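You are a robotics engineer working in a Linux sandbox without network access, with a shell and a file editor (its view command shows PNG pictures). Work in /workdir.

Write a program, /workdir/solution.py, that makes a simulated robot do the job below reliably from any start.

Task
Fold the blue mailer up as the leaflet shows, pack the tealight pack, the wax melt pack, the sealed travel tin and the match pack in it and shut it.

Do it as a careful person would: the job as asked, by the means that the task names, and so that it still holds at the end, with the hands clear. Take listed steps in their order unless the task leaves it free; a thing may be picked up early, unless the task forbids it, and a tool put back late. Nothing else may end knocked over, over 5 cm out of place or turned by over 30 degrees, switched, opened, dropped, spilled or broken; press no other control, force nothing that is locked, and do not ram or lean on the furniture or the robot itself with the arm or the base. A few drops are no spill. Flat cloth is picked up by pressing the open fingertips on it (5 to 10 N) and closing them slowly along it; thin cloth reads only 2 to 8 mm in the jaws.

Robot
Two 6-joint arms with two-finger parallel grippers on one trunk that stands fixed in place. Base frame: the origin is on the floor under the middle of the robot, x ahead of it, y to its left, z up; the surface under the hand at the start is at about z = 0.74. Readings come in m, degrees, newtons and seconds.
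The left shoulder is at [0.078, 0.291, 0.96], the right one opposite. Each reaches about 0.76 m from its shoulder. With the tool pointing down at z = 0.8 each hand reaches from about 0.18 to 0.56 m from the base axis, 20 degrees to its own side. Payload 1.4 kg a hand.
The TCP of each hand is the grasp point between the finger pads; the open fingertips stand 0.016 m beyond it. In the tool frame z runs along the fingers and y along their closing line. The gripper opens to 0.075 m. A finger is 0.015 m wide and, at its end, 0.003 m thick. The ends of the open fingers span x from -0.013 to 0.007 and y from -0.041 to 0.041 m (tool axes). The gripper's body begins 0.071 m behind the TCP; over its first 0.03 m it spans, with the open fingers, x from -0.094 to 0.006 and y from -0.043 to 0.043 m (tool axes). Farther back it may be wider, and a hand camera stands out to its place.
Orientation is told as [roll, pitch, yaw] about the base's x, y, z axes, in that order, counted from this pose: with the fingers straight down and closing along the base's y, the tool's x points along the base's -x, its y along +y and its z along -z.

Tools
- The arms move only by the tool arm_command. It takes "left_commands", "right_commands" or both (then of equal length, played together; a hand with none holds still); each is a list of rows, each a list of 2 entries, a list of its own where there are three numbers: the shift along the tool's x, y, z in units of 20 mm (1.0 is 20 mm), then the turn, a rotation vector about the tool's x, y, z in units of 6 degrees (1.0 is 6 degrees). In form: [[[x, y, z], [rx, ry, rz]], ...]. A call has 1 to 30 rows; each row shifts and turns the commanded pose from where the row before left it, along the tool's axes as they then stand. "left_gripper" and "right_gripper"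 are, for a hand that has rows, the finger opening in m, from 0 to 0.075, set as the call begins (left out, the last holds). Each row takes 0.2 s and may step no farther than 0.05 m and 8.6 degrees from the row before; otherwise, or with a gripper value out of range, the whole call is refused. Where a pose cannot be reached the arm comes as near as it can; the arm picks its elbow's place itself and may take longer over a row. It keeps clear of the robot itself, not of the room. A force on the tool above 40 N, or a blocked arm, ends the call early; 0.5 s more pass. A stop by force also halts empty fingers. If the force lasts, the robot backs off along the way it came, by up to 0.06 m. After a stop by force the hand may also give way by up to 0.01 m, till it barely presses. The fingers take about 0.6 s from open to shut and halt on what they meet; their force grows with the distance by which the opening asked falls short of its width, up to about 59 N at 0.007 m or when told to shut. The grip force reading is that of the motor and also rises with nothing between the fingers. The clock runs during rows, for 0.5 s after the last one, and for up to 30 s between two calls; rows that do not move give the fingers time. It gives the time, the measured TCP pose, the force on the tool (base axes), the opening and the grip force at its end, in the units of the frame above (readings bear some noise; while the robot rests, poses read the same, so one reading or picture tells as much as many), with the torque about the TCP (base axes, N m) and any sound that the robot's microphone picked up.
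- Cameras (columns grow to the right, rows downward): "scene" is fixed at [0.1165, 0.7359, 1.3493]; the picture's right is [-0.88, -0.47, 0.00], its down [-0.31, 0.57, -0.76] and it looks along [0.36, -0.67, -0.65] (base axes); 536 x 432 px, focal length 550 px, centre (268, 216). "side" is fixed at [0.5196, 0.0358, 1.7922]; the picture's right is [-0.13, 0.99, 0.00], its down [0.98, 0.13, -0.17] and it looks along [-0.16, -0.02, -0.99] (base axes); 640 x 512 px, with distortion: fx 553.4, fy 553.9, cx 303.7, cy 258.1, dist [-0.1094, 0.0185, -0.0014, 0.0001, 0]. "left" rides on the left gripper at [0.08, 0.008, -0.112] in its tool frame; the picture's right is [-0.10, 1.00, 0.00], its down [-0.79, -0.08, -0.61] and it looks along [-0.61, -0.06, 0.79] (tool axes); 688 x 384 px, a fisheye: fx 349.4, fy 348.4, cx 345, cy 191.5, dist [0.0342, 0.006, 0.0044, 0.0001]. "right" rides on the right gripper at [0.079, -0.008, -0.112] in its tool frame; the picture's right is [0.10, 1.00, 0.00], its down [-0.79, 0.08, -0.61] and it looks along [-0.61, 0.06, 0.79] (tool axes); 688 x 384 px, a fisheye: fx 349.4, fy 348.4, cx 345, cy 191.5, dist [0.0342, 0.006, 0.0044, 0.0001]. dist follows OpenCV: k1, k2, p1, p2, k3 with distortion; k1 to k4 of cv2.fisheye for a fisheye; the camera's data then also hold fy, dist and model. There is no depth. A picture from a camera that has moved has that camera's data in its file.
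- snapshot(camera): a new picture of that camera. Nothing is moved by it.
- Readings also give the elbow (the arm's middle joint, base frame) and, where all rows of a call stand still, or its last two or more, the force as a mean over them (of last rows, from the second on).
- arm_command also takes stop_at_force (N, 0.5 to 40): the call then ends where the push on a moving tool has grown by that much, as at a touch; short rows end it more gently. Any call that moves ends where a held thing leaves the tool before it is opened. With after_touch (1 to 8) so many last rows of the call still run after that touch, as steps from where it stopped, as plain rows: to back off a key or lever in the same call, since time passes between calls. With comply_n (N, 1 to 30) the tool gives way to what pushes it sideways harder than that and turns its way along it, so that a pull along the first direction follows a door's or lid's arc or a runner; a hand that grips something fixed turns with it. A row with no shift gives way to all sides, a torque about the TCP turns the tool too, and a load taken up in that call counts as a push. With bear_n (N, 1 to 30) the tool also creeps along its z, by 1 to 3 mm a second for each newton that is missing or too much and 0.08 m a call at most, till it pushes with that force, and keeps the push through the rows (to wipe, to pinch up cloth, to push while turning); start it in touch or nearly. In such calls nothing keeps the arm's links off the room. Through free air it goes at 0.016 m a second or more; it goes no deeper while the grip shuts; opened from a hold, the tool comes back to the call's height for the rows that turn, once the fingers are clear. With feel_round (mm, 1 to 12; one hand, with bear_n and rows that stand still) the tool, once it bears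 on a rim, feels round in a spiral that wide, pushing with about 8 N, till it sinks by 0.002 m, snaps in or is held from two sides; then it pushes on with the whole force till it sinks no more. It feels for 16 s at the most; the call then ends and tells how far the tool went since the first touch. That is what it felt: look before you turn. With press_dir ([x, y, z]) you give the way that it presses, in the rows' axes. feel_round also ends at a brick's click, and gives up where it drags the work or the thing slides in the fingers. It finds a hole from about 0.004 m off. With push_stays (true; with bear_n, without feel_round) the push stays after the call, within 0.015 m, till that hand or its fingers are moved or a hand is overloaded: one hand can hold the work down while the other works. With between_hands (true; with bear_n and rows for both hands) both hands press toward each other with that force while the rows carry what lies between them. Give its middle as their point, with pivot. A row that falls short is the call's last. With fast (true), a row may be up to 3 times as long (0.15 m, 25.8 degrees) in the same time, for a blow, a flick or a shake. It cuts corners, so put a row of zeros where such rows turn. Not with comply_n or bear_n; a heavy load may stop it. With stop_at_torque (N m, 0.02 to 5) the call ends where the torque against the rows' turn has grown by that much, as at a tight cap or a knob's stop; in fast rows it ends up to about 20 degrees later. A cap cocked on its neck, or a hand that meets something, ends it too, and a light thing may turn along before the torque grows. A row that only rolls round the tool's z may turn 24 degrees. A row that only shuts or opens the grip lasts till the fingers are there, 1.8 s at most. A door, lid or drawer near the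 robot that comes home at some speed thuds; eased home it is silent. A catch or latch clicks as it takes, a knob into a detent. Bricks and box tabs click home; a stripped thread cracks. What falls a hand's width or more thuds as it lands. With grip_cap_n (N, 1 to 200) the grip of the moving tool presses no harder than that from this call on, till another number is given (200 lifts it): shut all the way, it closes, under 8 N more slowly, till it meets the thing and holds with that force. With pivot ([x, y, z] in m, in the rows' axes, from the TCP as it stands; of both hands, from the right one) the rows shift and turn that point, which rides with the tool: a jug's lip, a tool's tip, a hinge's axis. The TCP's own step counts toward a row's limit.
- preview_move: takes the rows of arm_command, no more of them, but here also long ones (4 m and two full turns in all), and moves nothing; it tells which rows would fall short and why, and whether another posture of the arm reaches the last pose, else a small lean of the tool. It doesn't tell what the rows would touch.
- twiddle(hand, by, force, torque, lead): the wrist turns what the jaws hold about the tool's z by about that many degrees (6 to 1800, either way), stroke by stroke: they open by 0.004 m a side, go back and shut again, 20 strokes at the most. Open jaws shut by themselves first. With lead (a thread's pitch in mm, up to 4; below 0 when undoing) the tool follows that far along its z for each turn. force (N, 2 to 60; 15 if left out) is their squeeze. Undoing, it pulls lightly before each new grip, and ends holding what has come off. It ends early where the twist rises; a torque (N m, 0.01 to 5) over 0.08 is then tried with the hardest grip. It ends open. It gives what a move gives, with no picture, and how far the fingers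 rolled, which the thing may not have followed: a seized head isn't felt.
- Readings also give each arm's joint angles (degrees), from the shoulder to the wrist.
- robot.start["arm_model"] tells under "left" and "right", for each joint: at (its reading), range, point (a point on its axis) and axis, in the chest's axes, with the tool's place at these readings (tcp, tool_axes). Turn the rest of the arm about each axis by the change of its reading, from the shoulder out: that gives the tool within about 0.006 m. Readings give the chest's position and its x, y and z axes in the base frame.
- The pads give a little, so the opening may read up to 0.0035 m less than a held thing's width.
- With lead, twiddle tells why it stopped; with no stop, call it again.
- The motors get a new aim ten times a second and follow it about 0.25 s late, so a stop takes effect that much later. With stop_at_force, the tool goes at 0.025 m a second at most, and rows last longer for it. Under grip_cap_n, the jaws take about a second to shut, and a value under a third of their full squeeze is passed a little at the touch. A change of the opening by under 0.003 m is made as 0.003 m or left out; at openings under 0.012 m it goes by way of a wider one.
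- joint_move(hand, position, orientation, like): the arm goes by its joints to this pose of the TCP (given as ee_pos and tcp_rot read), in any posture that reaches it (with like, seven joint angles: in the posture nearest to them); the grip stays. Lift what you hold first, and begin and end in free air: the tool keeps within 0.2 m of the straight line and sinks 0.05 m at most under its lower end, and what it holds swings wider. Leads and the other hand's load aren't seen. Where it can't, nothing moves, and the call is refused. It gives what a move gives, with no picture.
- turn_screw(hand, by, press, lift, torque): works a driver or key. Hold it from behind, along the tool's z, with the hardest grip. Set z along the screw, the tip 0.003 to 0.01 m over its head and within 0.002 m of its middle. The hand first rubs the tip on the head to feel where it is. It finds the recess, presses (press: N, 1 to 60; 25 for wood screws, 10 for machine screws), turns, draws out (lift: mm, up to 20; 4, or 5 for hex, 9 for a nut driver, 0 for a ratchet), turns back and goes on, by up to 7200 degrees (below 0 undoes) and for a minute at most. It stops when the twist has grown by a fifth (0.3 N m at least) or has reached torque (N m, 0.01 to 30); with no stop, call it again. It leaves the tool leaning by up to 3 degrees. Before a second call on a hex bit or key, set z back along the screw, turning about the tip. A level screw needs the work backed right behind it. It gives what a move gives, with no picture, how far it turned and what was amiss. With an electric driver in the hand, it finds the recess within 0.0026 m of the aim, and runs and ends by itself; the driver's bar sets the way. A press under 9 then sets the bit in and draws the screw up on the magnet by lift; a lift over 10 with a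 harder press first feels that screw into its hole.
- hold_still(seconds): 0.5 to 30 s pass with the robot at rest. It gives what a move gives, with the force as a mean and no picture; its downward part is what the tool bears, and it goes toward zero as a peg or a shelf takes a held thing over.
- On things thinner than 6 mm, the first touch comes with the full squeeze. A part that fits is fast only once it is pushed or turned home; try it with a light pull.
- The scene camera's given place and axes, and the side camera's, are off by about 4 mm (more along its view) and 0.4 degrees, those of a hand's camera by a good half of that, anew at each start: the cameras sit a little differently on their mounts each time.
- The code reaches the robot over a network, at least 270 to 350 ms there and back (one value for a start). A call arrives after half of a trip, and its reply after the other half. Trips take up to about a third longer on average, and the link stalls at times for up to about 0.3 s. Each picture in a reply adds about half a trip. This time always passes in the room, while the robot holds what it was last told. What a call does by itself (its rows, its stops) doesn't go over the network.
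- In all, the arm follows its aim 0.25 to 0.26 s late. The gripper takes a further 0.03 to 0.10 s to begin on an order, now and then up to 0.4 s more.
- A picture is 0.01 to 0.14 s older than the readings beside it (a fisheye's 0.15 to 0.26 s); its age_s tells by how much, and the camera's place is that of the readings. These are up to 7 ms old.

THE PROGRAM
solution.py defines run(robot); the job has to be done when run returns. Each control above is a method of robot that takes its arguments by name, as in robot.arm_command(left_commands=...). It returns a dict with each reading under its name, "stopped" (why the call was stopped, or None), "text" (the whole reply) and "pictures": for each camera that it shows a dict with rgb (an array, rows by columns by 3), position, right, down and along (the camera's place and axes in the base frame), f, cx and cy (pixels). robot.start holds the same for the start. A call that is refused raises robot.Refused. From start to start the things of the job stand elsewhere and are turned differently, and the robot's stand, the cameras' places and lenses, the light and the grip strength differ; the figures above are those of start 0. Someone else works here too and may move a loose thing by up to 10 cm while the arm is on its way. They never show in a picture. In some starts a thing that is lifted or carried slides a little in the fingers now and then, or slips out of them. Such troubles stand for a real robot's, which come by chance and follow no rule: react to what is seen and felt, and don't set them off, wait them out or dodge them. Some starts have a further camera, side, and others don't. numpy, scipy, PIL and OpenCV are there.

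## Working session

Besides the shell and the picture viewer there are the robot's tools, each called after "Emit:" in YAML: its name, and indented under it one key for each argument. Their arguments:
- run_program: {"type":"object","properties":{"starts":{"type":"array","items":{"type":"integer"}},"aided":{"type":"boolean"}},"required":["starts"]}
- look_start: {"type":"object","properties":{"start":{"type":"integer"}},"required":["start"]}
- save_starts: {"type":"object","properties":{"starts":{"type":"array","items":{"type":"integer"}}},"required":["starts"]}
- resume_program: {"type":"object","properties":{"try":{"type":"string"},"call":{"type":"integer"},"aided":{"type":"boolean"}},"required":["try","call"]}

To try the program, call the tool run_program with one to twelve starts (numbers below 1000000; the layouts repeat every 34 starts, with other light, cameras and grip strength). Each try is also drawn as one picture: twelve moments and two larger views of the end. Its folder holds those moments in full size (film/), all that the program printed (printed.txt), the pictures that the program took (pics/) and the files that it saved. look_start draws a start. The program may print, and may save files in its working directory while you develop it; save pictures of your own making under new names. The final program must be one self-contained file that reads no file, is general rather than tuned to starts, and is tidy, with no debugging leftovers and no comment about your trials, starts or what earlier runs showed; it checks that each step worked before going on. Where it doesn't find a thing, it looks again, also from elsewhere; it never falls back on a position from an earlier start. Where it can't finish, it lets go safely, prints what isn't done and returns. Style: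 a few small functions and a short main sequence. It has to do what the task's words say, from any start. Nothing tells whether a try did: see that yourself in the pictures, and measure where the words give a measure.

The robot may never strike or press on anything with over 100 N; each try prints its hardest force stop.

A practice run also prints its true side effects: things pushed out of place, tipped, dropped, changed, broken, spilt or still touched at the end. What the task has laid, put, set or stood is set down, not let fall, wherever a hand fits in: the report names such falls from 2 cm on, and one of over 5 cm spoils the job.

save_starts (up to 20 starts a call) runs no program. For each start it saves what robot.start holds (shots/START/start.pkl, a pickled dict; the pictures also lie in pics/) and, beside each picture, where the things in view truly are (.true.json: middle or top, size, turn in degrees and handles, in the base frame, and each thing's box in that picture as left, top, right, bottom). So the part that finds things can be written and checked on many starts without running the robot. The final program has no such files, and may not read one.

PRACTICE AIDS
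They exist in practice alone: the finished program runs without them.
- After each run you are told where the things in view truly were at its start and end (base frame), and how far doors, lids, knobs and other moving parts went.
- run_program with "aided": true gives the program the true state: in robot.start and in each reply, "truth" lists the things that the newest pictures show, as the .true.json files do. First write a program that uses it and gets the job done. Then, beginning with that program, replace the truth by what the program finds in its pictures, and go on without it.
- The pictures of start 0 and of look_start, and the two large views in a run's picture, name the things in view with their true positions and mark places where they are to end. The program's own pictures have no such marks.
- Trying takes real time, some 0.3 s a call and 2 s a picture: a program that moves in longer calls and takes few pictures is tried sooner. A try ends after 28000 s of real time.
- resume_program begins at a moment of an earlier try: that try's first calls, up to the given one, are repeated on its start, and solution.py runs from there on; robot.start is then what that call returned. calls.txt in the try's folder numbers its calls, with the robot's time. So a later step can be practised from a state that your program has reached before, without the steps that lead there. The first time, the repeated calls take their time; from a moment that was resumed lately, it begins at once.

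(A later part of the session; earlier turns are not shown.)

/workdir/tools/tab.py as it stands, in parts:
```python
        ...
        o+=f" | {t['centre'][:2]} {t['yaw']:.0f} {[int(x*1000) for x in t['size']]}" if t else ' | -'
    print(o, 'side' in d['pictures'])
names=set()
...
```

View /workdir/view/a.png

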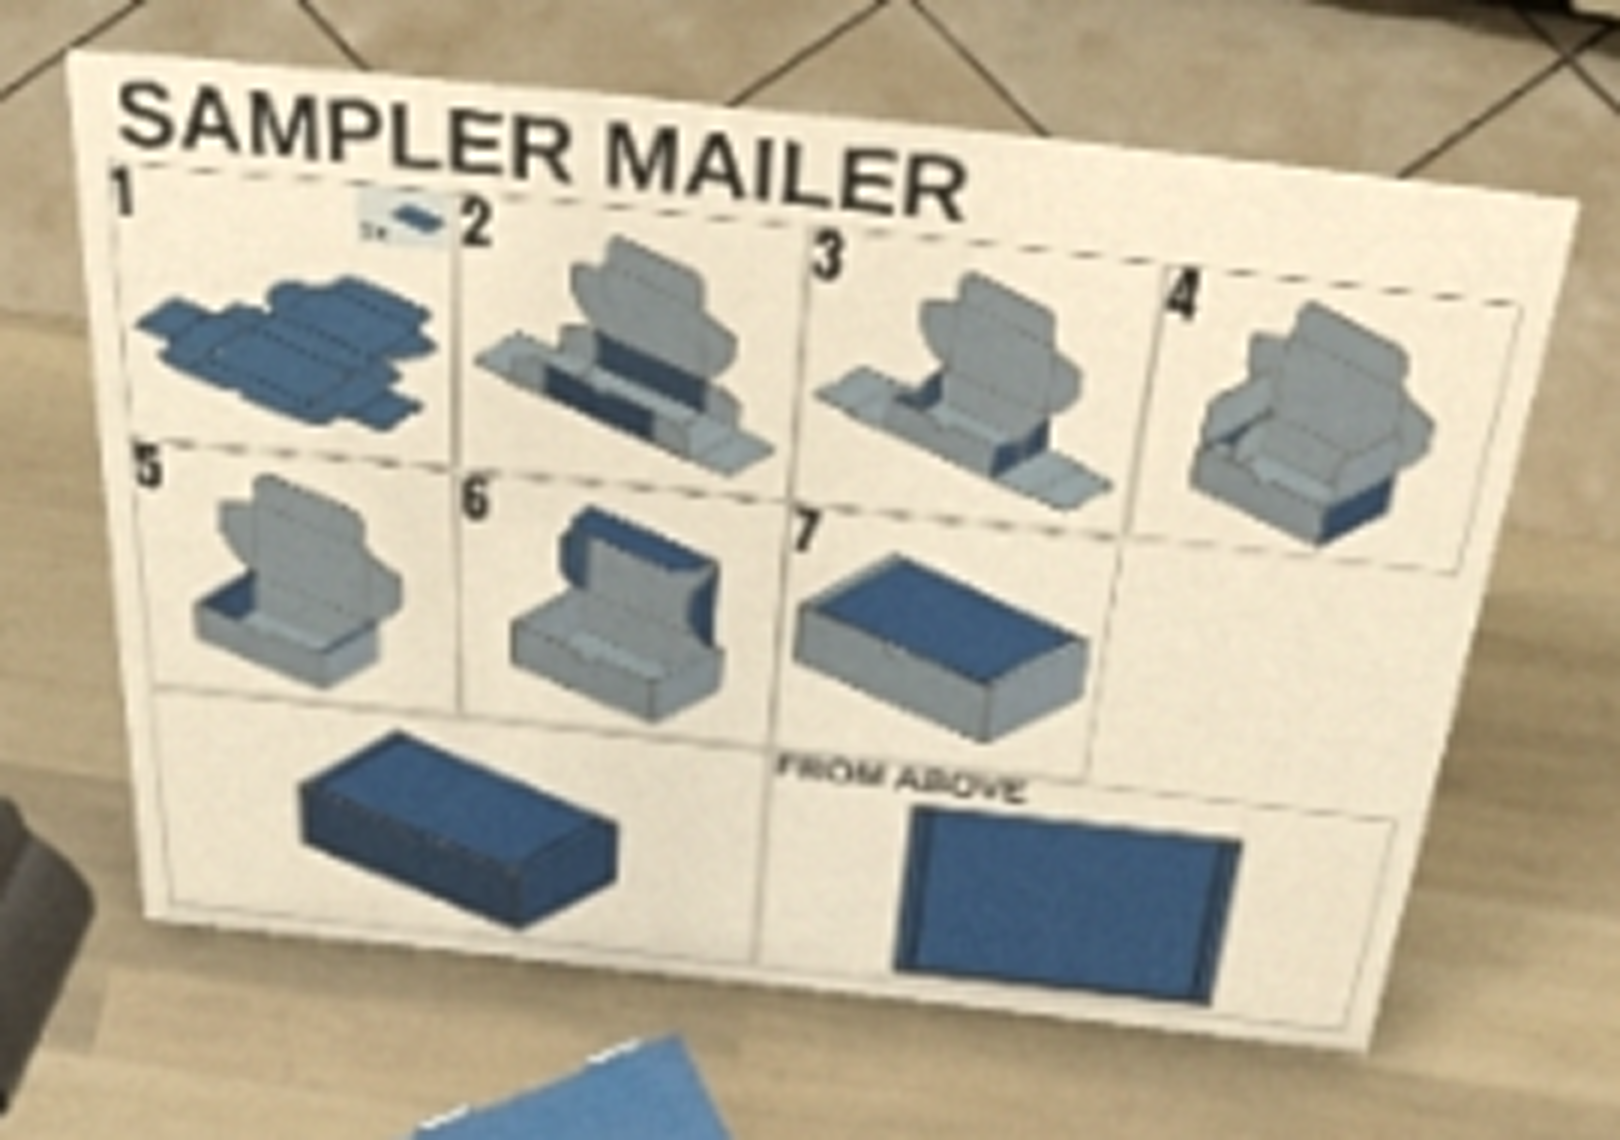

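```bash
cd /workdir; cat > tools/geo.py <<'E'
import json,glob,pickle,numpy as np,collections
A=collections.defaultdict(lambda:collections.defaultdict(list))
for s in range(34):
    T={}
    for f in glob.glob(f'shots/{s}/pics/*.true.json'):
        for t in json.load(open(f))['things']: T[t['name']]=t
    m=T['blue mailer']; c=np.array(m['centre'])
    # yaw refine from centres
    a=np.radians(m['yaw'])
    if 'blue mailer right inner wall' in T and 'blue mailer left inner wall' in T:
        d=np.array(T['blue mailer right inner wall']['handles'][0])-np.array(T['blue mailer left inner wall']['handles'][0])
        a=np.arctan2(d[1],d[0])
    R=np.array([[np.cos(a),-np.sin(a),0],[np.sin(a),np.cos(a),0],[0,0,1]])
    c[2]=0.74
    for n,t in T.items():
        if 'mailer' not in n: continue
        for k in ['centre','pivot','top']:
            if k in t: A[n][k].append(R.T@(np.array(t[k])-c)*1000)
        if 'handles' in t: A[n]['handles'].append((np.array(t['handles'])-c)@R*1000)
        if 'axis' in t: A[n]['axis'].append(R.T@np.array(t['axis']))
        if 'shut_open' in t: A[n]['so'].append(t['shut_open'])
for n in sorted(A):
    print(n,{k:np.round(np.mean(v,0),1).tolist() for k,v in A[n].items()},len(list(A[n].values())[0]))
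E
python3 tools/geo.py
cat > tools/cam.py <<'E'
import numpy as np,cv2
def project(p,P):
    P=np.asarray(P,float); d=P-np.asarray(p['position'])
    x=d@np.asarray(p['right']);y=d@np.asarray(p['down']);z=d@np.asarray(p['along'])
    fy=p.get('fy',p['f'])
    if p.get('model')=='fisheye':
        r=np.hypot(x,y)+1e-12; t=np.arctan2(r,z);k=p['dist']
        td=t*(1+k[0]*t**2+k[1]*t**4+k[2]*t**6+k[3]*t**8)
        u,v=x/r*td,y/r*td
    else:
        u,v=x/z,y/z
        if 'dist' in p:
            k1,k2,p1,p2,k3=p['dist'];r2=u*u+v*v;g=1+k1*r2+k2*r2**2+k3*r2**3
            u,v=u*g+2*p1*u*v+p2*(r2+2*u*u),v*g+p1*(r2+2*v*v)+2*p2*u*v
    return np.stack([p['cx']+p['f']*u,p['cy']+fy*v],-1)
def ortho(p,c,yaw,xr,yr,res,z=0.743):
    xs=np.arange(xr[0],xr[1],res);ys=np.arange(yr[1],yr[0],-res)
    X,Y=np.meshgrid(xs,ys);a=np.radians(yaw)
    P=np.stack([c[0]+X*np.cos(a)-Y*np.sin(a),c[1]+X*np.sin(a)+Y*np.cos(a),np.full_like(X,z)],-1)
    uv=project(p,P).astype(np.float32)
    return cv2.remap(p['rgb'],uv[...,0],uv[...,1],cv2.INTER_CUBIC)
E
python3 - <<'E'
import sys;sys.path.insert(0,'/workdir/tools')
from cam import *
import pickle
d=pickle.load(open('/workdir/shots/1/start.pkl','rb'))
im=ortho(d['pictures']['scene'],[0.404,0.16],165,(-.25,.25),(-.15,.32),0.0004)[...,::-1].copy()
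for x in range(-250,251,50):
    cv2.line(im,(int((x+250)/.4),0),(int((x+250)/.4),12),(0,0,255),1);cv2.putText(im,str(x),(int((x+250)/.4),26),0,.5,(0,0,255))
for y in range(-150,321,50):
    cv2.line(im,(0,int((320-y)/.4)),(12,int((320-y)/.4)),(0,0,255),1);cv2.putText(im,str(y),(14,int((320-y)/.4)),0,.5,(0,0,255))
cv2.imwrite('/workdir/view/a.png',im)
E
```

```text
blue mailer {'centre': [0.0, 0.0, 1.0]} 34
blue mailer back wall {'centre': [0.0, 88.2, 1.0], 'pivot': [-0.0, 59.0, 1.0], 'axis': [1.0, 0.0, 0.0], 'so': [90.0, 0.0]} 25
blue mailer front wall {'centre': [0.2, -87.7, 1.0], 'pivot': [0.1, -59.1, 1.0], 'axis': [-1.0, -0.0, 0.0], 'so': [90.0, 0.0]} 27
blue mailer inside {'top': [0.0, 4.0, 3.0]} 34
blue mailer left back ear {'centre': [-116.1, 86.7, 1.0], 'pivot': [-90.0, 88.6, 1.0], 'handles': [[-136.9, 82.7, 1.0]], 'axis': [-0.0, 1.0, 0.0], 'so': [90.0, 0.0]} 19
blue mailer left front ear {'centre': [-116.0, -86.8, 1.0], 'pivot': [-89.8, -88.8, 1.0], 'handles': [[-136.8, -82.9, 1.0]], 'axis': [-0.0, 1.0, 0.0], 'so': [90.0, 0.0]} 27
blue mailer left inner wall {'centre': [-186.7, -0.1, 1.0], 'pivot': [-158.0, -0.1, 1.0], 'handles': [[-207.3, -0.1, 1.0]], 'axis': [-0.0, 1.0, 0.0], 'so': [90.0, 0.0]} 26
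blue mailer left lid wing {'centre': [-103.3, 175.6, 1.0], 'pivot': [-81.9, 172.7, 1.0], 'handles': [[-123.0, 188.0, 1.0]], 'axis': [-0.0, 1.0, 0.0], 'so': [90.0, 0.0]} 9
blue mailer left outer wall {'centre': [-122.6, -0.1, 1.0], 'pivot': [-93.2, -0.0, 1.0], 'axis': [-0.0, 1.0, 0.0], 'so': [90.0, 0.0]} 27
blue mailer left wall top {'centre': [-154.8, -0.2, 1.0], 'pivot': [-151.2, -0.1, 1.0], 'axis': [-0.0, 1.0, 0.0], 'so': [90.0, 0.0]} 24
blue mailer lid {'centre': [0.3, 174.4, 1.0], 'pivot': [0.2, 117.0, 1.0], 'axis': [1.0, 0.0, 0.0], 'so': [90.0, 0.0]} 13
blue mailer right back ear {'centre': [116.1, 86.6, 1.0], 'pivot': [90.0, 88.6, 1.0], 'handles': [[136.9, 82.7, 1.0]], 'axis': [0.0, -1.0, 0.0], 'so': [90.0, 0.0]} 19
blue mailer right front ear {'centre': [116.0, -86.7, 1.0], 'pivot': [89.8, -88.8, 1.0], 'handles': [[136.8, -82.7, 1.0]], 'axis': [0.0, -1.0, 0.0], 'so': [90.0, 0.0]} 22
blue mailer right inner wall {'centre': [186.7, -0.1, 1.0], 'pivot': [158.0, -0.1, 1.0], 'handles': [[207.3, -0.1, 1.0]], 'axis': [-0.0, -1.0, 0.0], 'so': [90.0, 0.0]} 17
blue mailer right lid wing {'centre': [103.6, 175.5, 1.0], 'pivot': [82.1, 172.7, 1.0], 'handles': [[123.3, 187.9, 1.0]], 'axis': [0.0, -1.0, 0.0], 'so': [90.0, 0.0]} 11
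blue mailer right outer wall {'centre': [122.5, -0.0, 1.0], 'pivot': [93.3, 0.0, 1.0], 'axis': [0.0, -1.0, 0.0], 'so': [90.0, 0.0]} 23
blue mailer right wall top {'centre': [155.0, -0.1, 1.0], 'pivot': [151.2, -0.2, 1.0], 'axis': [0.0, -1.0, 0.0], 'so': [90.0, 0.0]} 20
blue mailer tuck flap {'centre': [0.2, 257.1, 1.0], 'pivot': [0.2, 231.4, 1.0], 'handles': [[0.0, 274.7, 1.0]], 'axis': [1.0, 0.0, 0.0], 'so': [90.0, 0.0]} 12
```

View /workdir/view/a.png

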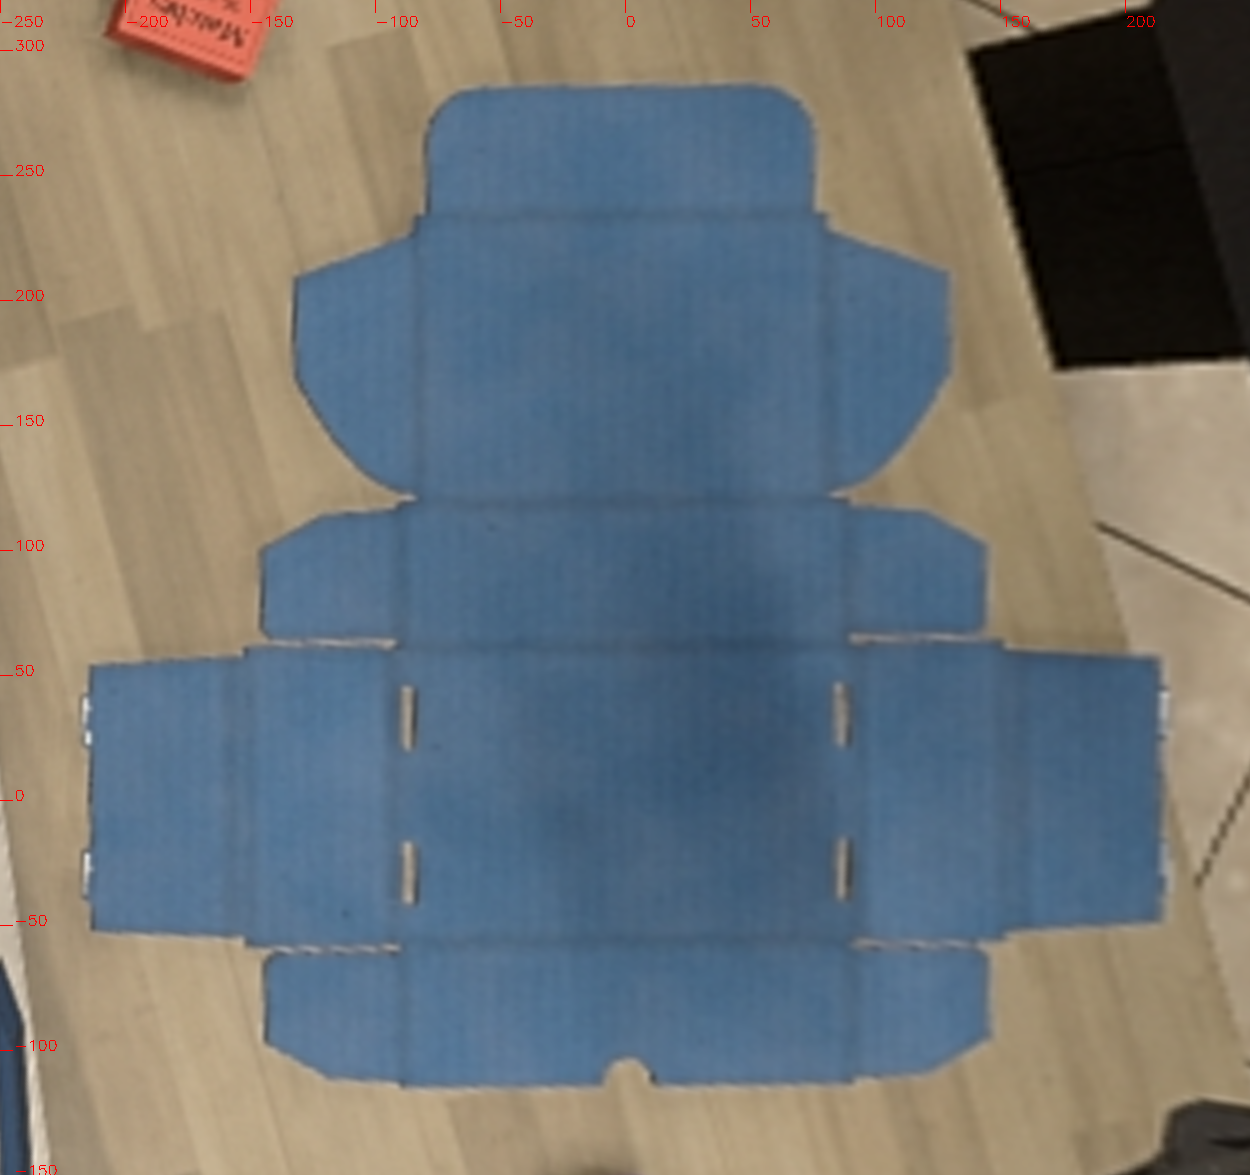

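```bash
cd /workdir; cat > solution.py <<'E'
import numpy as np, os, time, sys
def run(robot):
    print(os.getcwd(), os.listdir('.'), sys.path, [m for m in dir(robot) if not m.startswith('_')])
    print([k for k in robot.start])
    print(robot.start.get('truth'))
    z=[[0,0,0],[0,0,0]]
    t=time.time()
    r=robot.arm_command(left_commands=[z]*3)
    print(time.time()-t, [k for k in r], list(r['pictures']))
    print(r['text'])
    for i in range(3):
        t=time.time()
        r=robot.arm_command(left_commands=[z]*3)
        print(time.time()-t, r['clock'], r['left_ee_pos'], r['left_tcp_rot'])
    for i in range(3):
        r=robot.arm_command(left_commands=[[[-1,0,0],[0,0,0]]]*2)
        print(r['clock'], r['left_ee_pos'], r['left_tcp_rot'])
    print(r['text'])
    for i in range(3):
        r=robot.arm_command(left_commands=[[[1,0,0],[0,0,0]]]*2)
        print(r['clock'], r['left_ee_pos'], r['left_tcp_rot'])
    t=time.time()
    r=robot.snapshot(camera='left')
    print(time.time()-t,[k for k in r], r['text'])
    r=robot.preview_move(left_commands=[[[-30,0,0],[0,0,0]]])
    print(r)
    r=robot.hold_still(seconds=1)
    print(r)
E
```

```text
(no output)
```

Emit:
run_program:
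  starts: [4]
  aided: true

```text
start 4: the program ran to its end; ended at 16 s after 13 calls; force stops 0; side effects: none; picture: runs/003_start4/film.png
truly, at the start (base frame, m): blue mailer middle [0.426, 0.05, 0.741], turned -88.0 degrees; tealight pack middle [0.369, 0.321, 0.749], turned 16.0 degrees; blue mailer inside top [0.43, 0.05, 0.743], turned -88.0 degrees; wax melt pack middle [0.477, 0.34, 0.749], turned -47.0 degrees; sealed travel tin middle [0.514, -0.243, 0.75], turned -172.0 degrees; match pack middle [0.483, -0.314, 0.748], turned -15.0 degrees; blue mailer right front ear middle [0.343, -0.069, 0.741], turned to -0.0 degrees (shut 90.0, open 0.0); blue mailer left front ear middle [0.335, 0.163, 0.741], turned to -0.0 degrees (shut 90.0, open 0.0); blue mailer right inner wall middle [0.433, -0.137, 0.741], turned to 0.0 degrees (shut 90.0, open 0.0); blue mailer right wall top middle [0.432, -0.105, 0.741], turned to 0.0 degrees (shut 90.0, open 0.0); blue mailer right outer wall middle [0.43, -0.072, 0.741], turned to -0.0 degrees (shut 90.0, open 0.0); blue mailer front wall middle [0.338, 0.047, 0.741], turned to 0.0 degrees (shut 90.0, open 0.0); blue mailer left outer wall middle [0.421, 0.172, 0.741], turned to -0.0 degrees (shut 90.0, open 0.0); blue mailer left wall top middle [0.42, 0.205, 0.741], turned to 0.0 degrees (shut 90.0, open 0.0); blue mailer left inner wall middle [0.419, 0.237, 0.741], turned to 0.0 degrees (shut 90.0, open 0.0); blue mailer right back ear middle [0.517, -0.063, 0.741], turned to 0.0 degrees (shut 90.0, open 0.0)
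truly, at the end (base frame, m): blue mailer middle [0.426, 0.05, 0.741], turned -88.0 degrees; tealight pack middle [0.369, 0.321, 0.749], turned 16.0 degrees; blue mailer inside top [0.43, 0.05, 0.743], turned -88.0 degrees; wax melt pack middle [0.477, 0.34, 0.749], turned -47.0 degrees; sealed travel tin middle [0.514, -0.243, 0.75], turned -172.0 degrees; match pack middle [0.483, -0.314, 0.748], turned -15.0 degrees; blue mailer right front ear middle [0.343, -0.069, 0.741], turned to -0.0 degrees (shut 90.0, open 0.0); blue mailer left front ear middle [0.335, 0.163, 0.741], turned to -0.0 degrees (shut 90.0, open 0.0); blue mailer right inner wall middle [0.433, -0.137, 0.741], turned to 0.0 degrees (shut 90.0, open 0.0); blue mailer right wall top middle [0.432, -0.105, 0.741], turned to 0.0 degrees (shut 90.0, open 0.0); blue mailer right outer wall middle [0.43, -0.072, 0.741], turned to -0.0 degrees (shut 90.0, open 0.0); blue mailer front wall middle [0.338, 0.047, 0.741], turned to 0.0 degrees (shut 90.0, open 0.0); blue mailer left outer wall middle [0.421, 0.172, 0.741], turned to -0.0 degrees (shut 90.0, open 0.0); blue mailer left wall top middle [0.42, 0.205, 0.741], turned to 0.0 degrees (shut 90.0, open 0.0); blue mailer left inner wall middle [0.419, 0.237, 0.741], turned to 0.0 degrees (shut 90.0, open 0.0); blue mailer right back ear middle [0.517, -0.063, 0.741], turned to 0.0 degrees (shut 90.0, open 0.0)
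truly, parts that move: blue mailer right front ear turns from 90 (shut) to 0 (open) degrees: -0 at the start, -0 to -0 on the way, -0 at the end; blue mailer left front ear turns from 90 (shut) to 0 (open) degrees: -0 at the start, -0 to -0 on the way, -0 at the end; blue mailer right inner wall turns from 90 (shut) to 0 (open) degrees: 0 at the start, 0 to 0 on the way, 0 at the end; blue mailer right wall top turns from 90 (shut) to 0 (open) degrees: 0 at the start, 0 to 0 on the way, 0 at the end; blue mailer right outer wall turns from 90 (shut) to 0 (open) degrees: -0 at the start, -0 to -0 on the way, -0 at the end; blue mailer front wall turns from 90 (shut) to 0 (open) degrees: 0 at the start, 0 to 0 on the way, 0 at the end; blue mailer left outer wall turns from 90 (shut) to 0 (open) degrees: -0 at the start, -0 to -0 on the way, -0 at the end; blue mailer left wall top turns from 90 (shut) to 0 (open) degrees: 0 at the start, 0 to 0 on the way, 0 at the end
 'centre': [0.477, 0.34, 0.749], 'size': [0.075, 0.04, 0.018], 'yaw': -47.0, 'tilt': 0, 'foot_top_z': [0.74, 0.758]}, {'name': 'sealed travel tin', 'centre': [0.514, -0.243, 0.75], 'size': [0.05, 0.05, 0.021], 'yaw': -172.0, 'tilt': 0, 'foot_top_z': [0.74, 0.761]}, {'name': 'match pack', 'centre': [0.483, -0.314, 0.748], 'size': [0.056, 0.036, 0.017], 'yaw': -15.0, 'tilt': 0, 'foot_top_z': [0.74, 0.757]}, {'name': 'blue mailer right front ear', 'centre': [0.343, -0.069, 0.741], 'handles': [[0.348, -0.09, 0.741]], 'moves': 'turns', 'axis': [-1.0, -0.04, 0.0], 'pivot': [0.34, -0.043, 0.741], 'now': -0.0, 'shut_open': [90.0, 0.0]}, {'name': 'blue mailer left front ear', 'centre': [0.335, 0.163, 0.741], 'handles': [[0.338, 0.184, 0.741]], 'moves': 'turns', 'axis': [1.0, 0.04, 0.0], 'pivot': [0.334, 0.137, 0.741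], 'now': -0.0, 'shut_open': [90.0, 0.0]}, {'name': 'blue mailer right inner wall', 'centre': [0.433, -0.137, 0.741], 'handles': [[0.434, -0.157, 0.741]], 'moves': 'turns', 'axis': [-1.0, -0.04, 0.0], 'pivot': [0.432, -0.108, 0.741], 'now': 0.0, 'shut_open': [90.0, 0.0]}, {'name': 'blue mailer right wall top', 'centre': [0.432, -0.105, 0.741], 'moves': 'turns', 'axis': [-1.0, -0.04, 0.0], 'pivot': [0.431, -0.101, 0.741], 'now': 0.0, 'shut_open': [90.0, 0.0]}, {'name': 'blue mailer right outer wall', 'centre': [0.43, -0.072, 0.741], 'moves': 'turns', 'axis': [-1.0, -0.04, 0.0], 'pivot': [0.429, -0.043, 0.741], 'now': -0.0, 'shut_open': [90.0, 0.0]}, {'name': 'blue mailer front wall', 'centre': [0.338, 0.047, 0.741], 'moves': 'turns', 'axis': [-0.04, 1.0, 0.0], 'pivot': [0.367, 0.048, 0.741], 'now': 0.0, 'shut_open': [90.0, 0.0]}, {'name': 'blue mailer left outer wall', 'centre': [0.421, 0.172, 0.741], 'moves': 'turns', 'axis': [1.0, 0.04, 0.0], 'pivot': [0.422, 0.143, 0.741], 'now': -0.0, 'shut_open': [90.0, 0.0]}, {'name': 'blue mailer left wall top', 'centre': [0.42, 0.205, 0.741], 'moves': 'turns', 'axis': [1.0, 0.04, 0.0], 'pivot': [0.42, 0.201, 0.741], 'now': 0.0, 'shut_open': [90.0, 0.0]}, {'name': 'blue mailer left inner wall', 'centre': [0.419, 0.237, 0.741], 'handles': [[0.418, 0.257, 0.741]], 'moves': 'turns', 'axis': [1.0, 0.04, 0.0], 'pivot': [0.42, 0.208, 0.741], 'now': 0.0, 'shut_open': [90.0, 0.0]}, {'name': 'blue mailer right back ear', 'centre': [0.517, -0.063, 0.741], 'handles': [[0.514, -0.084, 0.741]], 'moves': 'turns', 'axis': [-1.0, -0.04, 0.0], 'pivot': [0.518, -0.036, 0.741], 'now': 0.0, 'shut_open': [90.0, 0.0]}], 'pictures': {}}
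```

```bash
cd /workdir; ls -R runs/003_start4 | head -50; cut -c1-900 runs/003_start4/printed.txt; cat runs/003_start4/calls.txt | cut -c1-200
```

```text
runs/003_start4:
calls.txt
film
film.png
pics
printed.txt
solution.py

runs/003_start4/film:
00_0s.png
01_0s.png
02_6s.png
03_6s.png
04_6s.png
05_11s.png
06_11s.png
07_16s.png
08_16s.png
09_16s.png
10_16s.png
11_16s.png

runs/003_start4/pics:
000_left.json
000_left.png
000_right.json
000_right.png
000_scene.json
000_scene.png
000_side.json
000_side.png
013_left.json
013_left.png
['stopped', 'text', 'clock', 'left_ee_pos', 'left_tcp_rot', 'left_wrist_force', 'left_torque', 'left_grip_width', 'left_finger_force', 'left_joint angles', 'left_elbow', 'right_ee_pos', 'right_tcp_rot', 'right_wrist_force', 'right_torque', 'right_grip_width', 'right_finger_force', 'right_joint angles', 'right_elbow', 'chest position', 'chest axes', 'truth', 'pictures', 'arm_model']
[{'name': 'blue mailer', 'centre': [0.426, 0.05, 0.741], 'size': [0.186, 0.118, 0.003], 'yaw': -88.0, 'tilt': 0, 'foot_top_z': [0.74, 0.743]}, {'name': 'tealight pack', 'centre': [0.369, 0.321, 0.749], 'size': [0.082, 0.042, 0.019], 'yaw': 16.0, 'tilt': 0, 'foot_top_z': [0.74, 0.759]}, {'name': 'blue mailer inside', 'top': [0.43, 0.05, 0.743], 'size': [0.142, 0.091], 'yaw': -88.0}, {'name': 'wax melt pack', 'centre': [0.477, 0.34, 0.749], 'size': [0.075, 0.04, 0.018], 'yaw': -47.0, 'tilt': 0, 'foot_top_z': [0.74, 0.758]}, {'name': 'sealed travel tin', 'centre': [0.514, -0.243, 0.75], 'size': [0.05, 0.05, 0.021], 'yaw': -172.0, 'tilt': 0, 'foot_top_z': [0.74, 0.761]}, {'name': 'match pack', 'centre': [0.483, -0.314, 0.748], 'size': [0.056, 0.036, 0.017], 'yaw': -15.0, 'tilt': 0, 'foot_top_z': [0.74, 0.757]}, {'name': 'blue mailer right front ear', 'centre': [0.343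, -0.069, 0.741], 'handle
0.9727230072021484 ['stopped', 'text', 'clock', 'left_ee_pos', 'left_tcp_rot', 'left_wrist_force', 'left_mean force', 'left_torque', 'left_grip_width', 'left_finger_force', 'left_joint angles', 'left_elbow', 'right_ee_pos', 'right_tcp_rot', 'right_wrist_force', 'right_mean force', 'right_torque', 'right_grip_width', 'right_finger_force', 'right_joint angles', 'right_elbow', "left joints allow a turn about the tool's z of", 'chest position', 'chest axes', 'truth', 'pictures'] []
clock: 1.3
left_ee_pos: [0.3033, 0.1434, 1.0012]
left_tcp_rot: [0.4, -0.2, 0.1]
left_wrist_force: [-0.4, 0.0, -0.6]
left_mean force: [0.28, -0.08, 0.04]
left_torque: [0.0, -0.03, -0.01]
left_grip_width: 0.0749
left_finger_force: 0.1
left_joint angles: [28.8, 12.2, 0.0, 86.1, 81.6, 90.4, 28.9]
left_elbow: [0.1271, 0.263, 1.218]
right_ee_pos: [0.3087, -0.1288, 0.9848]
right_tcp_rot: [0.5, -0.1, -0.1]
right_wrist_force: [0.4, 0.2, 0.1]
right_mean force: [0.23, 0.18, 0.03]
right_torque: [-0.01, 0.04, 0.01]
right_grip_width: 0.0749
right_finger_force: 0.0
right_joint angles: [30.1, 14.3, 0.0, 87.3, 78.0, 89.6, 30.2]
right_elbow: [0.134, -0.257, 1.216]
left joints allow a turn about the tool's z of: [150.0, -90.0]
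chest position: [0.0, -0.0, 0.9601]
chest axes: [[1.0, 0.0, 0.0], [0.0, 1.0, 0.0], [0.0, 0.0, 1.0]]
0.81758713722229 2.8 [0.3033, 0.1434, 1.0012] [0.4, -0.2, 0.1]
0.7734167575836182 4.2 [0.3033, 0.1434, 1.0012] [0.4, -0.2, 0.1]
0.7777550220489502 5.7 [0.3033, 0.1434, 1.0012] [0.4, -0.2, 0.1]
7.0 [0.3424, 0.1426, 0.9997] [0.3, -0.5, 0.2]
8.4 [0.3815, 0.1424, 1.002] [0.3, -0.6, 0.1]
9.5 [0.3821, 0.143, 1.0015] [0.3, -0.6, 0.2]
clock: 9.5
left_ee_pos: [0.3821, 0.143, 1.0015]
left_tcp_rot: [0.3, -0.6, 0.2]
left_wrist_force: [2.3, -0.1, 1.6]
left_torque: [0.03, 0.03, 0.01]
left_grip_width: 0.0749
left_finger_force: 0.1
left_joint angles: [23.4, 29.4, 0.0, 62.3, 87.8, 90.5, 23.6]
left_elbow: [0.197, 0.2401, 1.19]
left hand out of reach, approached as far as the arm can: row 1 (row 1: joint 4 at its end (1 is at the shoulder); short by 0.02 m and 0.0 degrees)
right_ee_pos: [0.3087, -0.1287, 0.9848]
right_tcp_rot: [0.5, -0.1, -0.1]
right_wrist_force: [-0.1, -0.6, 0.4]
right_torque: [0.0, 0.02, 0.01]
right_grip_width: 0.0749
right_finger_force: 0.1
right_joint angles: [30.1, 14.4, 0.0, 87.3, 78.0, 89.6, 30.2]
right_elbow: [0.134, -0.257, 1.216]
left joints allow a turn about the tool's z of: [150.0, -90.0]
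chest position: [0.0, -0.0, 0.9601]
chest axes: [[1.0, 0.0, 0.0], [0.0, 1.0, 0.0], [0.0, 0.0, 1.0]]
10.7 [0.3445, 0.1443, 0.9996] [0.4, -0.2, 0.1]
12.0 [0.3045, 0.1449, 0.9993] [0.4, -0.2, 0.1]
13.2 [0.2636, 0.1448, 0.9986] [0.4, -0.2, 0.1]
1.07173490524292 ['stopped', 'text', 'taken', 'truth', 'pictures'] taken
{'stopped': None, 'text': 'left hand would fall short: row 1 (row 1: joint 4 at its end (1 is at the shoulder); short by 0.471 m and 0.0 degrees; no clear posture reaches the last pose from here)', 'left hand would fall short': 'row 1 (row 1: joint 4 at its end (1 is at the shoulder); short by 0.471 m and 0.0 degrees; no clear posture reaches the last pose from here)', 'truth': [{'name': 'blue mailer', 'centre': [0.426, 0.05, 0.741], 'size': [0.186, 0.118, 0.003], 'yaw': -88.0, 'tilt': 0, 'foot_top_z': [0.74, 0.743]}, {'name': 'tealight pack', 'centre': [0.369, 0.321, 0.749], 'size': [0.082, 0.042, 0.019], 'yaw': 16.0, 'tilt': 0, 'foot_top_z': [0.74, 0.759]}, {'name': 'blue mailer inside', 'top': [0.43, 0.05, 0.743], 'size': [0.142, 0.091], 'yaw': -88.0}, {'name': 'wax melt pack', 'centre': [0.477, 0.34, 0.749], 'size': [0.075, 0.04, 0.018], 'yaw': -47.0, 'tilt': 0, 'foot_top_z': [0.74, 
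{'stopped': None, 'text': 'clock: 16.0\nleft_ee_pos: [0.2635, 0.1449, 0.9985]\nleft_tcp_rot: [0.4, -0.1, 0.1]\nleft_wrist_force: [0.2, -1.0, 1.6]\nleft_mean force: [1.49, -0.42, 0.68]\nleft_torque: [0.0, 0.04, 0.02]\nleft_grip_width: 0.0749\nleft_finger_force: 0.0\nleft_joint angles: [32.3, 4.5, 0.0, 95.7, 80.0, 90.4, 32.4]\nleft_elbow: [0.0949, 0.278, 1.223]\nright_ee_pos: [0.3087, -0.1287, 0.9848]\nright_tcp_rot: [0.5, -0.1, -0.1]\nright_wrist_force: [-0.2, -0.5, 0.1]\nright_mean force: [-0.21, -0.02, 0.09]\nright_torque: [0.02, 0.0, 0.0]\nright_grip_width: 0.0749\nright_finger_force: 0.0\nright_joint angles: [30.1, 14.4, 0.0, 87.3, 78.0, 89.6, 30.2]\nright_elbow: [0.134, -0.257, 1.216]\nchest position: [0.0, -0.0, 0.9601]\nchest axes: [[1.0, 0.0, 0.0], [0.0, 1.0, 0.0], [0.0, 0.0, 1.0]]', 'clock': 16.0, 'left_ee_pos': [0.2635, 0.1449, 0.9985], 'left_tcp_rot': [0.4, -0.1, 0.1], 'left_wr
1 1.3 s arm_command
2 2.8 s arm_command
3 4.2 s arm_command
4 5.7 s arm_command
5 7.0 s arm_command
6 8.4 s arm_command
7 9.5 s arm_command
8 10.7 s arm_command
9 12.0 s arm_command
10 13.2 s arm_command
11 13.6 s snapshot
12 14.1 s preview_move
13 16.0 s hold_still
```

View /workdir/runs/003_start4/film.png

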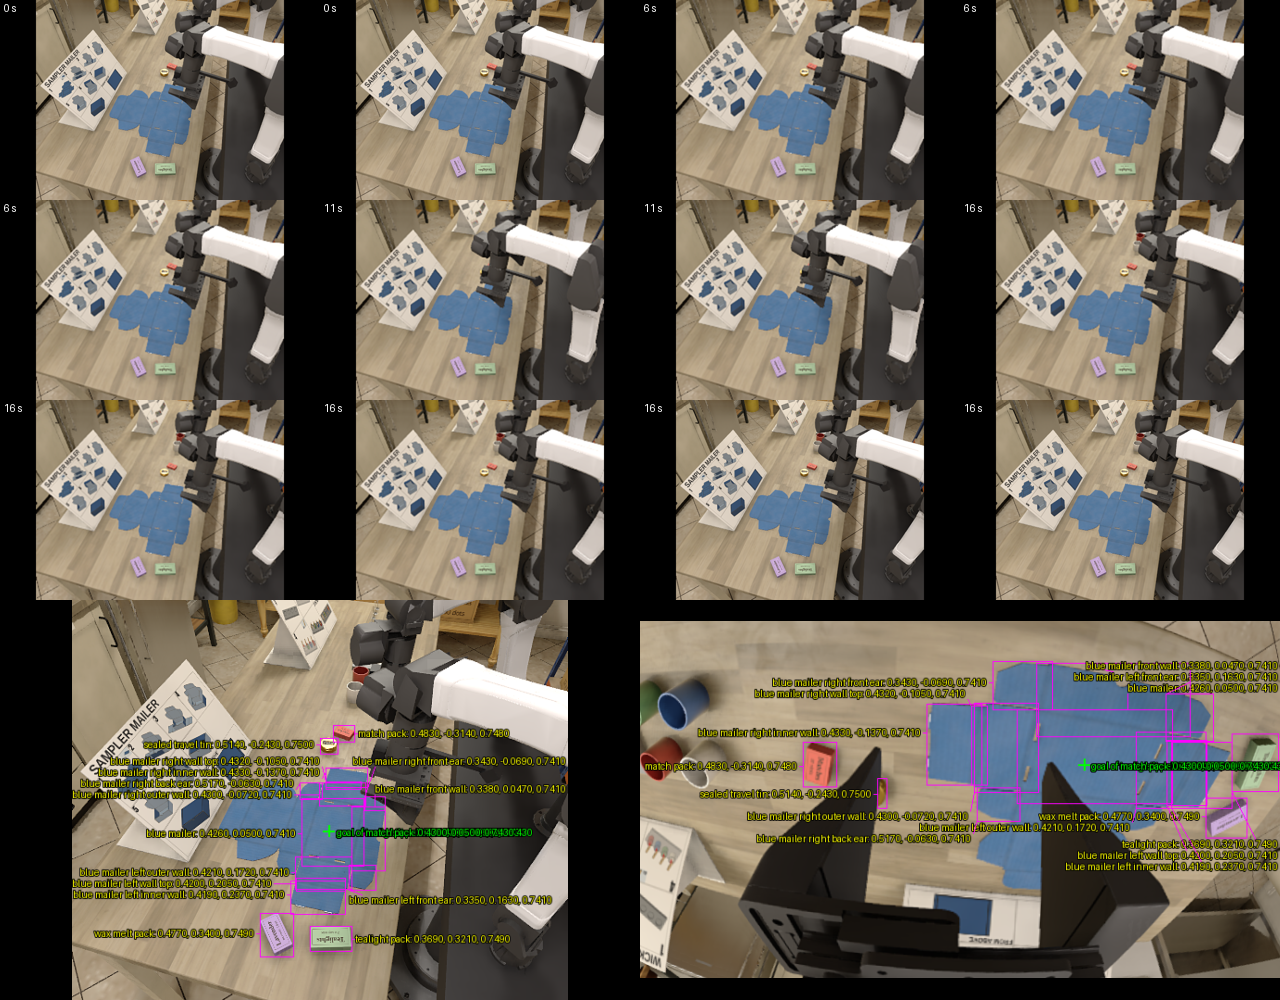

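```bash
cd /workdir; mkdir -p src; cat > src/base.py <<'E'
import numpy as np
import cv2
from scipy.spatial.transform import Rotation as Rot

DOWN = np.diag([-1.0, 1.0, -1.0])


def unit(v):
    v = np.asarray(v, float)
    return v / np.linalg.norm(v)


def turn(axis, degrees):
    return Rot.from_rotvec(unit(axis) * np.radians(degrees)).as_matrix()


def pose(p, R=np.eye(3)):
    T = np.eye(4)
    T[:3, :3], T[:3, 3] = R, p
    return T


def apply(T, P):
    return np.asarray(P, float) @ T[:3, :3].T + T[:3, 3]


def rpy(r, p, y):
    return Rot.from_euler('xyz', [r, p, y], degrees=True).as_matrix() @ DOWN


def rotvec(R):
    return Rot.from_matrix(R).as_rotvec()


def blend(A, B, s):
    w = rotvec(A[:3, :3].T @ B[:3, :3])
    return pose(A[:3, 3] + s * (B[:3, 3] - A[:3, 3]), A[:3, :3] @ Rot.from_rotvec(s * w).as_matrix())


def apart(A, B):
    return np.linalg.norm(A[:3, 3] - B[:3, 3]), np.degrees(np.linalg.norm(rotvec(A[:3, :3].T @ B[:3, :3])))


class Kin:
    def __init__(self, model, chest):
        use = [0, 1, 3, 4, 5, 6]
        self.at = np.radians(np.array(model['at'])[use])
        self.lo, self.hi = np.radians(np.array(model['range'])[use]).T
        self.point = np.array(model['point'])[use] + chest
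        self.axis = np.array([unit(a) for a in np.array(model['axis'])[use]])
        R = Rot.from_matrix(np.array(model['tool_axes']).T).as_matrix()
        self.tool = pose(np.array(model['tcp']) + chest, R)
        self.K = [np.cross(np.eye(3), a) for a in self.axis]

    def fk(self, q):
        R, t, pts, axes = np.eye(3), np.zeros(3), [], []
        for K, a, p, d in zip(self.K, self.axis, self.point, q - self.at):
            pts.append(R @ p + t)
            axes.append(R @ a)
            J = np.eye(3) + np.sin(d) * K + (1 - np.cos(d)) * K @ K
            t, R = t + R @ (p - J @ p), R @ J
        return pose(t, R) @ self.tool, np.array(pts), np.array(axes)

    def jac(self, q):
        T, pts, axes = self.fk(q)
        return T, np.vstack([np.cross(axes, T[:3, 3] - pts).T, axes.T])

    def ik(self, T, q=None):
        q = self.at.copy() if q is None else q.copy()
        for _ in range(60):
            F, J = self.jac(q)
            e = np.r_[T[:3, 3] - F[:3, 3], cv2.Rodrigues(T[:3, :3] @ F[:3, :3].T)[0].ravel()]
            if np.abs(e).max() < 1e-4:
                return q, np.degrees(min((q - self.lo).min(), (self.hi - q).min()))
            d = J.T @ np.linalg.solve(J @ J.T + 1e-4 * np.eye(6), e)
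            q = np.clip(q + d * min(1, 0.4 / np.abs(d).max()), self.lo - 0.7, self.hi + 0.7)
        return q, -99.0


class Rig:
    def __init__(self, robot):
        self.robot, self.last = robot, robot.start
        self.cmd = {h: self.read(h) for h in 'LR'}

    def name(self, h):
        return 'left' if h == 'L' else 'right'

    def read(self, h):
        n = self.name(h)
        return pose(self.last[n + '_ee_pos'], rpy(*self.last[n + '_tcp_rot']))

    def force(self, h):
        n = self.name(h)
        return np.array(self.last.get(n + '_mean force', self.last[n + '_wrist_force']))

    def width(self, h):
        return self.last[self.name(h) + '_grip_width']

    def joints(self, h):
        return np.radians(np.array(self.last[self.name(h) + '_joint angles'])[[0, 1, 3, 4, 5, 6]])

    def move(self, step=0.02, deg=6.0, grip=None, wait=0, **kw):
        paths = {h: kw.pop(h) for h in 'LR' if h in kw}
        paths = {h: [self.cmd[h]] + ([p] if isinstance(p, np.ndarray) else list(p)) for h, p in paths.items()}
        for h in grip or {}:
            paths.setdefault(h, [self.cmd[h]])
        n = max(2, max(len(p) for p in paths.values()))
        paths = {h: p + [p[-1]] * (n - len(p)) for h, p in paths.items()}
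        way = {h: [p[0]] for h, p in paths.items()}
        for i in range(1, n):
            gaps = [apart(p[i - 1], p[i]) for p in paths.values()]
            k = max(1, *(int(np.ceil(max(d / step, a / deg) - 1e-6)) for d, a in gaps))
            for h, p in paths.items():
                way[h] += [blend(p[i - 1], p[i], (j + 1) / k) for j in range(k)]
        way = {h: w + [w[-1]] * wait for h, w in way.items()}
        total = len(next(iter(way.values()))) - 1
        for a in range(0, total, 30):
            args = dict(kw)
            for h, w in way.items():
                w = w[a:a + 31]
                D = [np.linalg.inv(A) @ B for A, B in zip(w, w[1:])]
                args[self.name(h) + '_commands'] = [[(d[:3, 3] / 0.02).tolist(), (np.degrees(rotvec(d[:3, :3])) / 6).tolist()] for d in D]
                if grip and h in grip:
                    args[self.name(h) + '_gripper'] = float(grip[h])
                self.cmd[h] = w[-1]
            self.last = self.robot.arm_command(**args)
            odd = [l for l in self.last['text'].split('\n') if 'reach' in l or 'sound' in l or 'heard' in l]
            if odd or self.last['stopped']:
                print('  !!', self.last['clock'], self.last['stopped'], odd)
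            if self.last['stopped']:
                for h in way:
                    self.cmd[h] = self.read(h)
                break
        return self.last

    def jump(self, h, T):
        e = Rot.from_matrix(T[:3, :3] @ DOWN).as_euler('xyz', degrees=True)
        self.last = self.robot.joint_move(hand=self.name(h), position=T[:3, 3].tolist(), orientation=e.tolist())
        self.cmd[h] = T

    def look(self, camera):
        r = self.robot.snapshot(camera=camera)
        self.truth = r.get('truth')
        return r['pictures'][camera]


def project(p, P):
    d = np.asarray(P, float) - np.asarray(p['position'])
    x, y, z = d @ np.asarray(p['right']), d @ np.asarray(p['down']), d @ np.asarray(p['along'])
    if p.get('model') == 'fisheye':
        r = np.hypot(x, y) + 1e-12
        t, k = np.arctan2(r, z), p['dist']
        t = t * (1 + k[0] * t ** 2 + k[1] * t ** 4 + k[2] * t ** 6 + k[3] * t ** 8)
        u, v = x / r * t, y / r * t
    else:
        u, v = x / z, y / z
        if 'dist' in p:
            k1, k2, p1, p2, k3 = p['dist']
            r2 = u * u + v * v
            g = 1 + k1 * r2 + k2 * r2 ** 2 + k3 * r2 ** 3
            u, v = u * g + 2 * p1 * u * v + p2 * (r2 + 2 * u * u), v * g + p1 * (r2 + 2 * v * v) + 2 * p2 * u * v
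    return np.stack([p['cx'] + p['f'] * u, p['cy'] + p.get('fy', p['f']) * v], -1)
E
cat > tools/kins.py <<'E'
import sys,pickle; sys.path.insert(0,'/workdir/src')
from base import *
d=pickle.load(open('/workdir/shots/4/start.pkl','rb'))
KIN={'L':Kin(d['arm_model']['left'],d['chest position']),'R':Kin(d['arm_model']['right'],d['chest position'])}
np.set_printoptions(precision=3,suppress=True,linewidth=160)
E
python3 - <<'E'
import sys; sys.path.insert(0,'/workdir/tools')
from kins import *
for h in 'LR':
    K=KIN[h]
    T,pts,ax=K.fk(np.radians([0,0,90,0,90,0])); print(h,T,pts,ax,sep='\n')
# reach map at z=0.76 with tool down
K=KIN['L']
for y in np.arange(0.6,-0.31,-0.1):
    print(f'{y:5.1f}',' '.join(f"{K.ik(pose([x,y,0.76],rpy(0,0,np.degrees(np.arctan2(y-.3,x-.06)))))[1]:4.0f}" for x in np.arange(0.15,0.75,0.05)))
for p,r in [([0.33,0.08,0.85],(0,0,0)),([0.33,0.08,0.85],(0,0,-90)),([0.33,0.08,0.85],(0,0,45)),([0.33,-0.10,0.93],(0,-30,90)),([0.33,-0.08,0.9],(0,-50,90))]:
    h='L' if p[1]>0 else 'R'
    q,m=KIN[h].ik(pose(p,rpy(*r)));print(np.degrees(q),m)
E
```

```text
L
[[ 0.     0.     1.     0.565]
 [ 0.     1.    -0.     0.3  ]
 [-1.     0.     0.     1.24 ]
 [ 0.     0.     0.     1.   ]]
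[[0.06  0.3   0.919]
 [0.08  0.3   0.96 ]
 [0.08  0.3   1.224]
 [0.325 0.3   1.284]
 [0.399 0.3   1.324]
 [0.434 0.3   1.284]]
[[ 0.  0. -1.]
 [ 0.  1.  0.]
 [ 0.  1.  0.]
 [ 0.  1.  0.]
 [-0.  0.  1.]
 [-1.  0. -0.]]
R
[[-0.     0.     1.     0.565]
 [-0.     1.    -0.    -0.3  ]
 [-1.    -0.    -0.     1.24 ]
 [ 0.     0.     0.     1.   ]]
[[ 0.06  -0.3    0.919]
 [ 0.08  -0.3    0.96 ]
 [ 0.08  -0.3    1.224]
 [ 0.325 -0.3    1.284]
 [ 0.399 -0.3    1.324]
 [ 0.434 -0.3    1.284]]
[[ 0.  0.  1.]
 [ 0.  1.  0.]
 [ 0.  1.  0.]
 [ 0.  1. -0.]
 [-0.  0. -1.]
 [ 1. -0.  0.]]
  0.6   55   53   49   45   38   29  -99  -99  -99  -99  -99  -99
  0.5   38   45   53   55   50   43   33   17  -99  -99  -99  -99
  0.4   18   27   37   49   56   49   41   30  -99  -99  -99  -99
  0.3    8   19   31   43   57   52   44   33   10  -99  -99  -99
  0.2   18   27   37   49   56   49   41   30  -99  -99  -99  -99
  0.1   38   45   53   55   50   43   33   17  -99  -99  -99  -99
  0.0   55   53   49   45   38   29  -99  -99  -99  -99  -99  -99
 -0.1   40   37   32   25  -99  -99  -99  -99  -99  -99  -99  -99
 -0.2  -99  -99  -99  -99  -99  -99  -99  -99  -99  -99  -99  -99
 -0.3  -99  -99  -99  -99  -99  -99  -99  -99  -99  -99  -99  -99
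[35.01  29.812 97.028 53.168 90.002 35.016] 34.832123740513985
[ 44.344  28.679  98.794  52.536  90.002 -45.651] 35.464211773638574
[ 32.101  24.302 105.422  50.284  90.002  77.106] 37.71602863967352
[ 29.853   5.401 111.132  47.432  64.295 -56.462] 40.5675695761465
[ 24.119   4.252 126.945  22.838  45.635 -55.139] 43.63466307521259
```

```bash
cd /workdir; cat > tools/mk.sh <<'E'
#!/bin/bash
# usage: mk.sh file...  -> concatenates src files into solution.py
cd /workdir; : > solution.py; for f in "$@"; do grep -v '^from base import\|^from see import\|^from dev import' $f >> solution.py; echo >> solution.py; done; python3 -m py_compile solution.py
E
chmod +x tools/mk.sh
cat > src/dev.py <<'E'
import pickle
LOG = []
np.set_printoptions(precision=4, suppress=True, linewidth=200)
def shot(rig, cam, tag=''):
    p = rig.look(cam)
    LOG.append(dict(tag=tag, cam=cam, pic=p, truth=rig.truth, read={h: rig.read(h) for h in 'LR'}, cmd=dict(rig.cmd), w={h: rig.width(h) for h in 'LR'}, q={h: rig.joints(h) for h in 'LR'}))
    pickle.dump(LOG[-1], open('log_%03d.pkl' % len(LOG), 'wb'))
    if rig.truth:
        print(len(LOG), tag, cam, angles(rig.truth))
    return p
def angles(truth):
    o = []
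    for t in truth:
        if t['name'] == 'blue mailer':
            o.insert(0, 'M%s y%s t%s' % (t['centre'], t['yaw'], t['tilt']))
        elif 'now' in t:
            o.append('%s=%d' % (''.join(w[0] for w in t['name'].split()[2:]), t['now']))
    return ' '.join(o)
def say(rig, tag, hs='LR'):
    s = '%6.1f %-14s' % (rig.last['clock'], tag)
    for h in hs:
        T = rig.read(h); d = T[:3, 3] - rig.cmd[h][:3, 3]
        s += ' | %s %s d%s r%s F%s w%.1f' % (h, np.round(T[:3, 3] * 1000, 1), np.round(d * 1000, 1), np.round(np.degrees(rotvec(T[:3, :3] @ rig.cmd[h][:3, :3].T)), 1), np.round(rig.force(h), 1), rig.width(h) * 1000)
    print(s)
E
cat > src/e1.py <<'E'
def run(robot):
    rig = Rig(robot)
    rig.move(L=pose([0.36,0.09,0.86], rpy(0,0,0)), R=pose([0.33,-0.10,0.90], rpy(0,-50,90)), wait=2)
    say(rig,'a'); shot(rig,'right','side'); shot(rig,'left','open')
    rig.move(grip={'L':0.0}, wait=4)
    say(rig,'a'); shot(rig,'right','side shut'); shot(rig,'left','shut')
    rig.move(L=pose([0.36,0.09,0.86], rpy(0,0,-90)), wait=2)
    say(rig,'b'); shot(rig,'right','back shut')
    rig.move(grip={'L':0.075}, wait=4)
    say(rig,'b'); shot(rig,'right','back open')
    rig.move(L=pose([0.36,0.09,0.86], rpy(0,0,-45)), wait=2)
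    say(rig,'b'); shot(rig,'right','45 open')
    rig.move(L=pose([0.36,0.09,0.86], rpy(0,0,45)), wait=2)
    say(rig,'b'); shot(rig,'right','45 open'); shot(rig,'scene')
E
tools/mk.sh src/base.py src/dev.py src/e1.py
```

```text
(no output)
```

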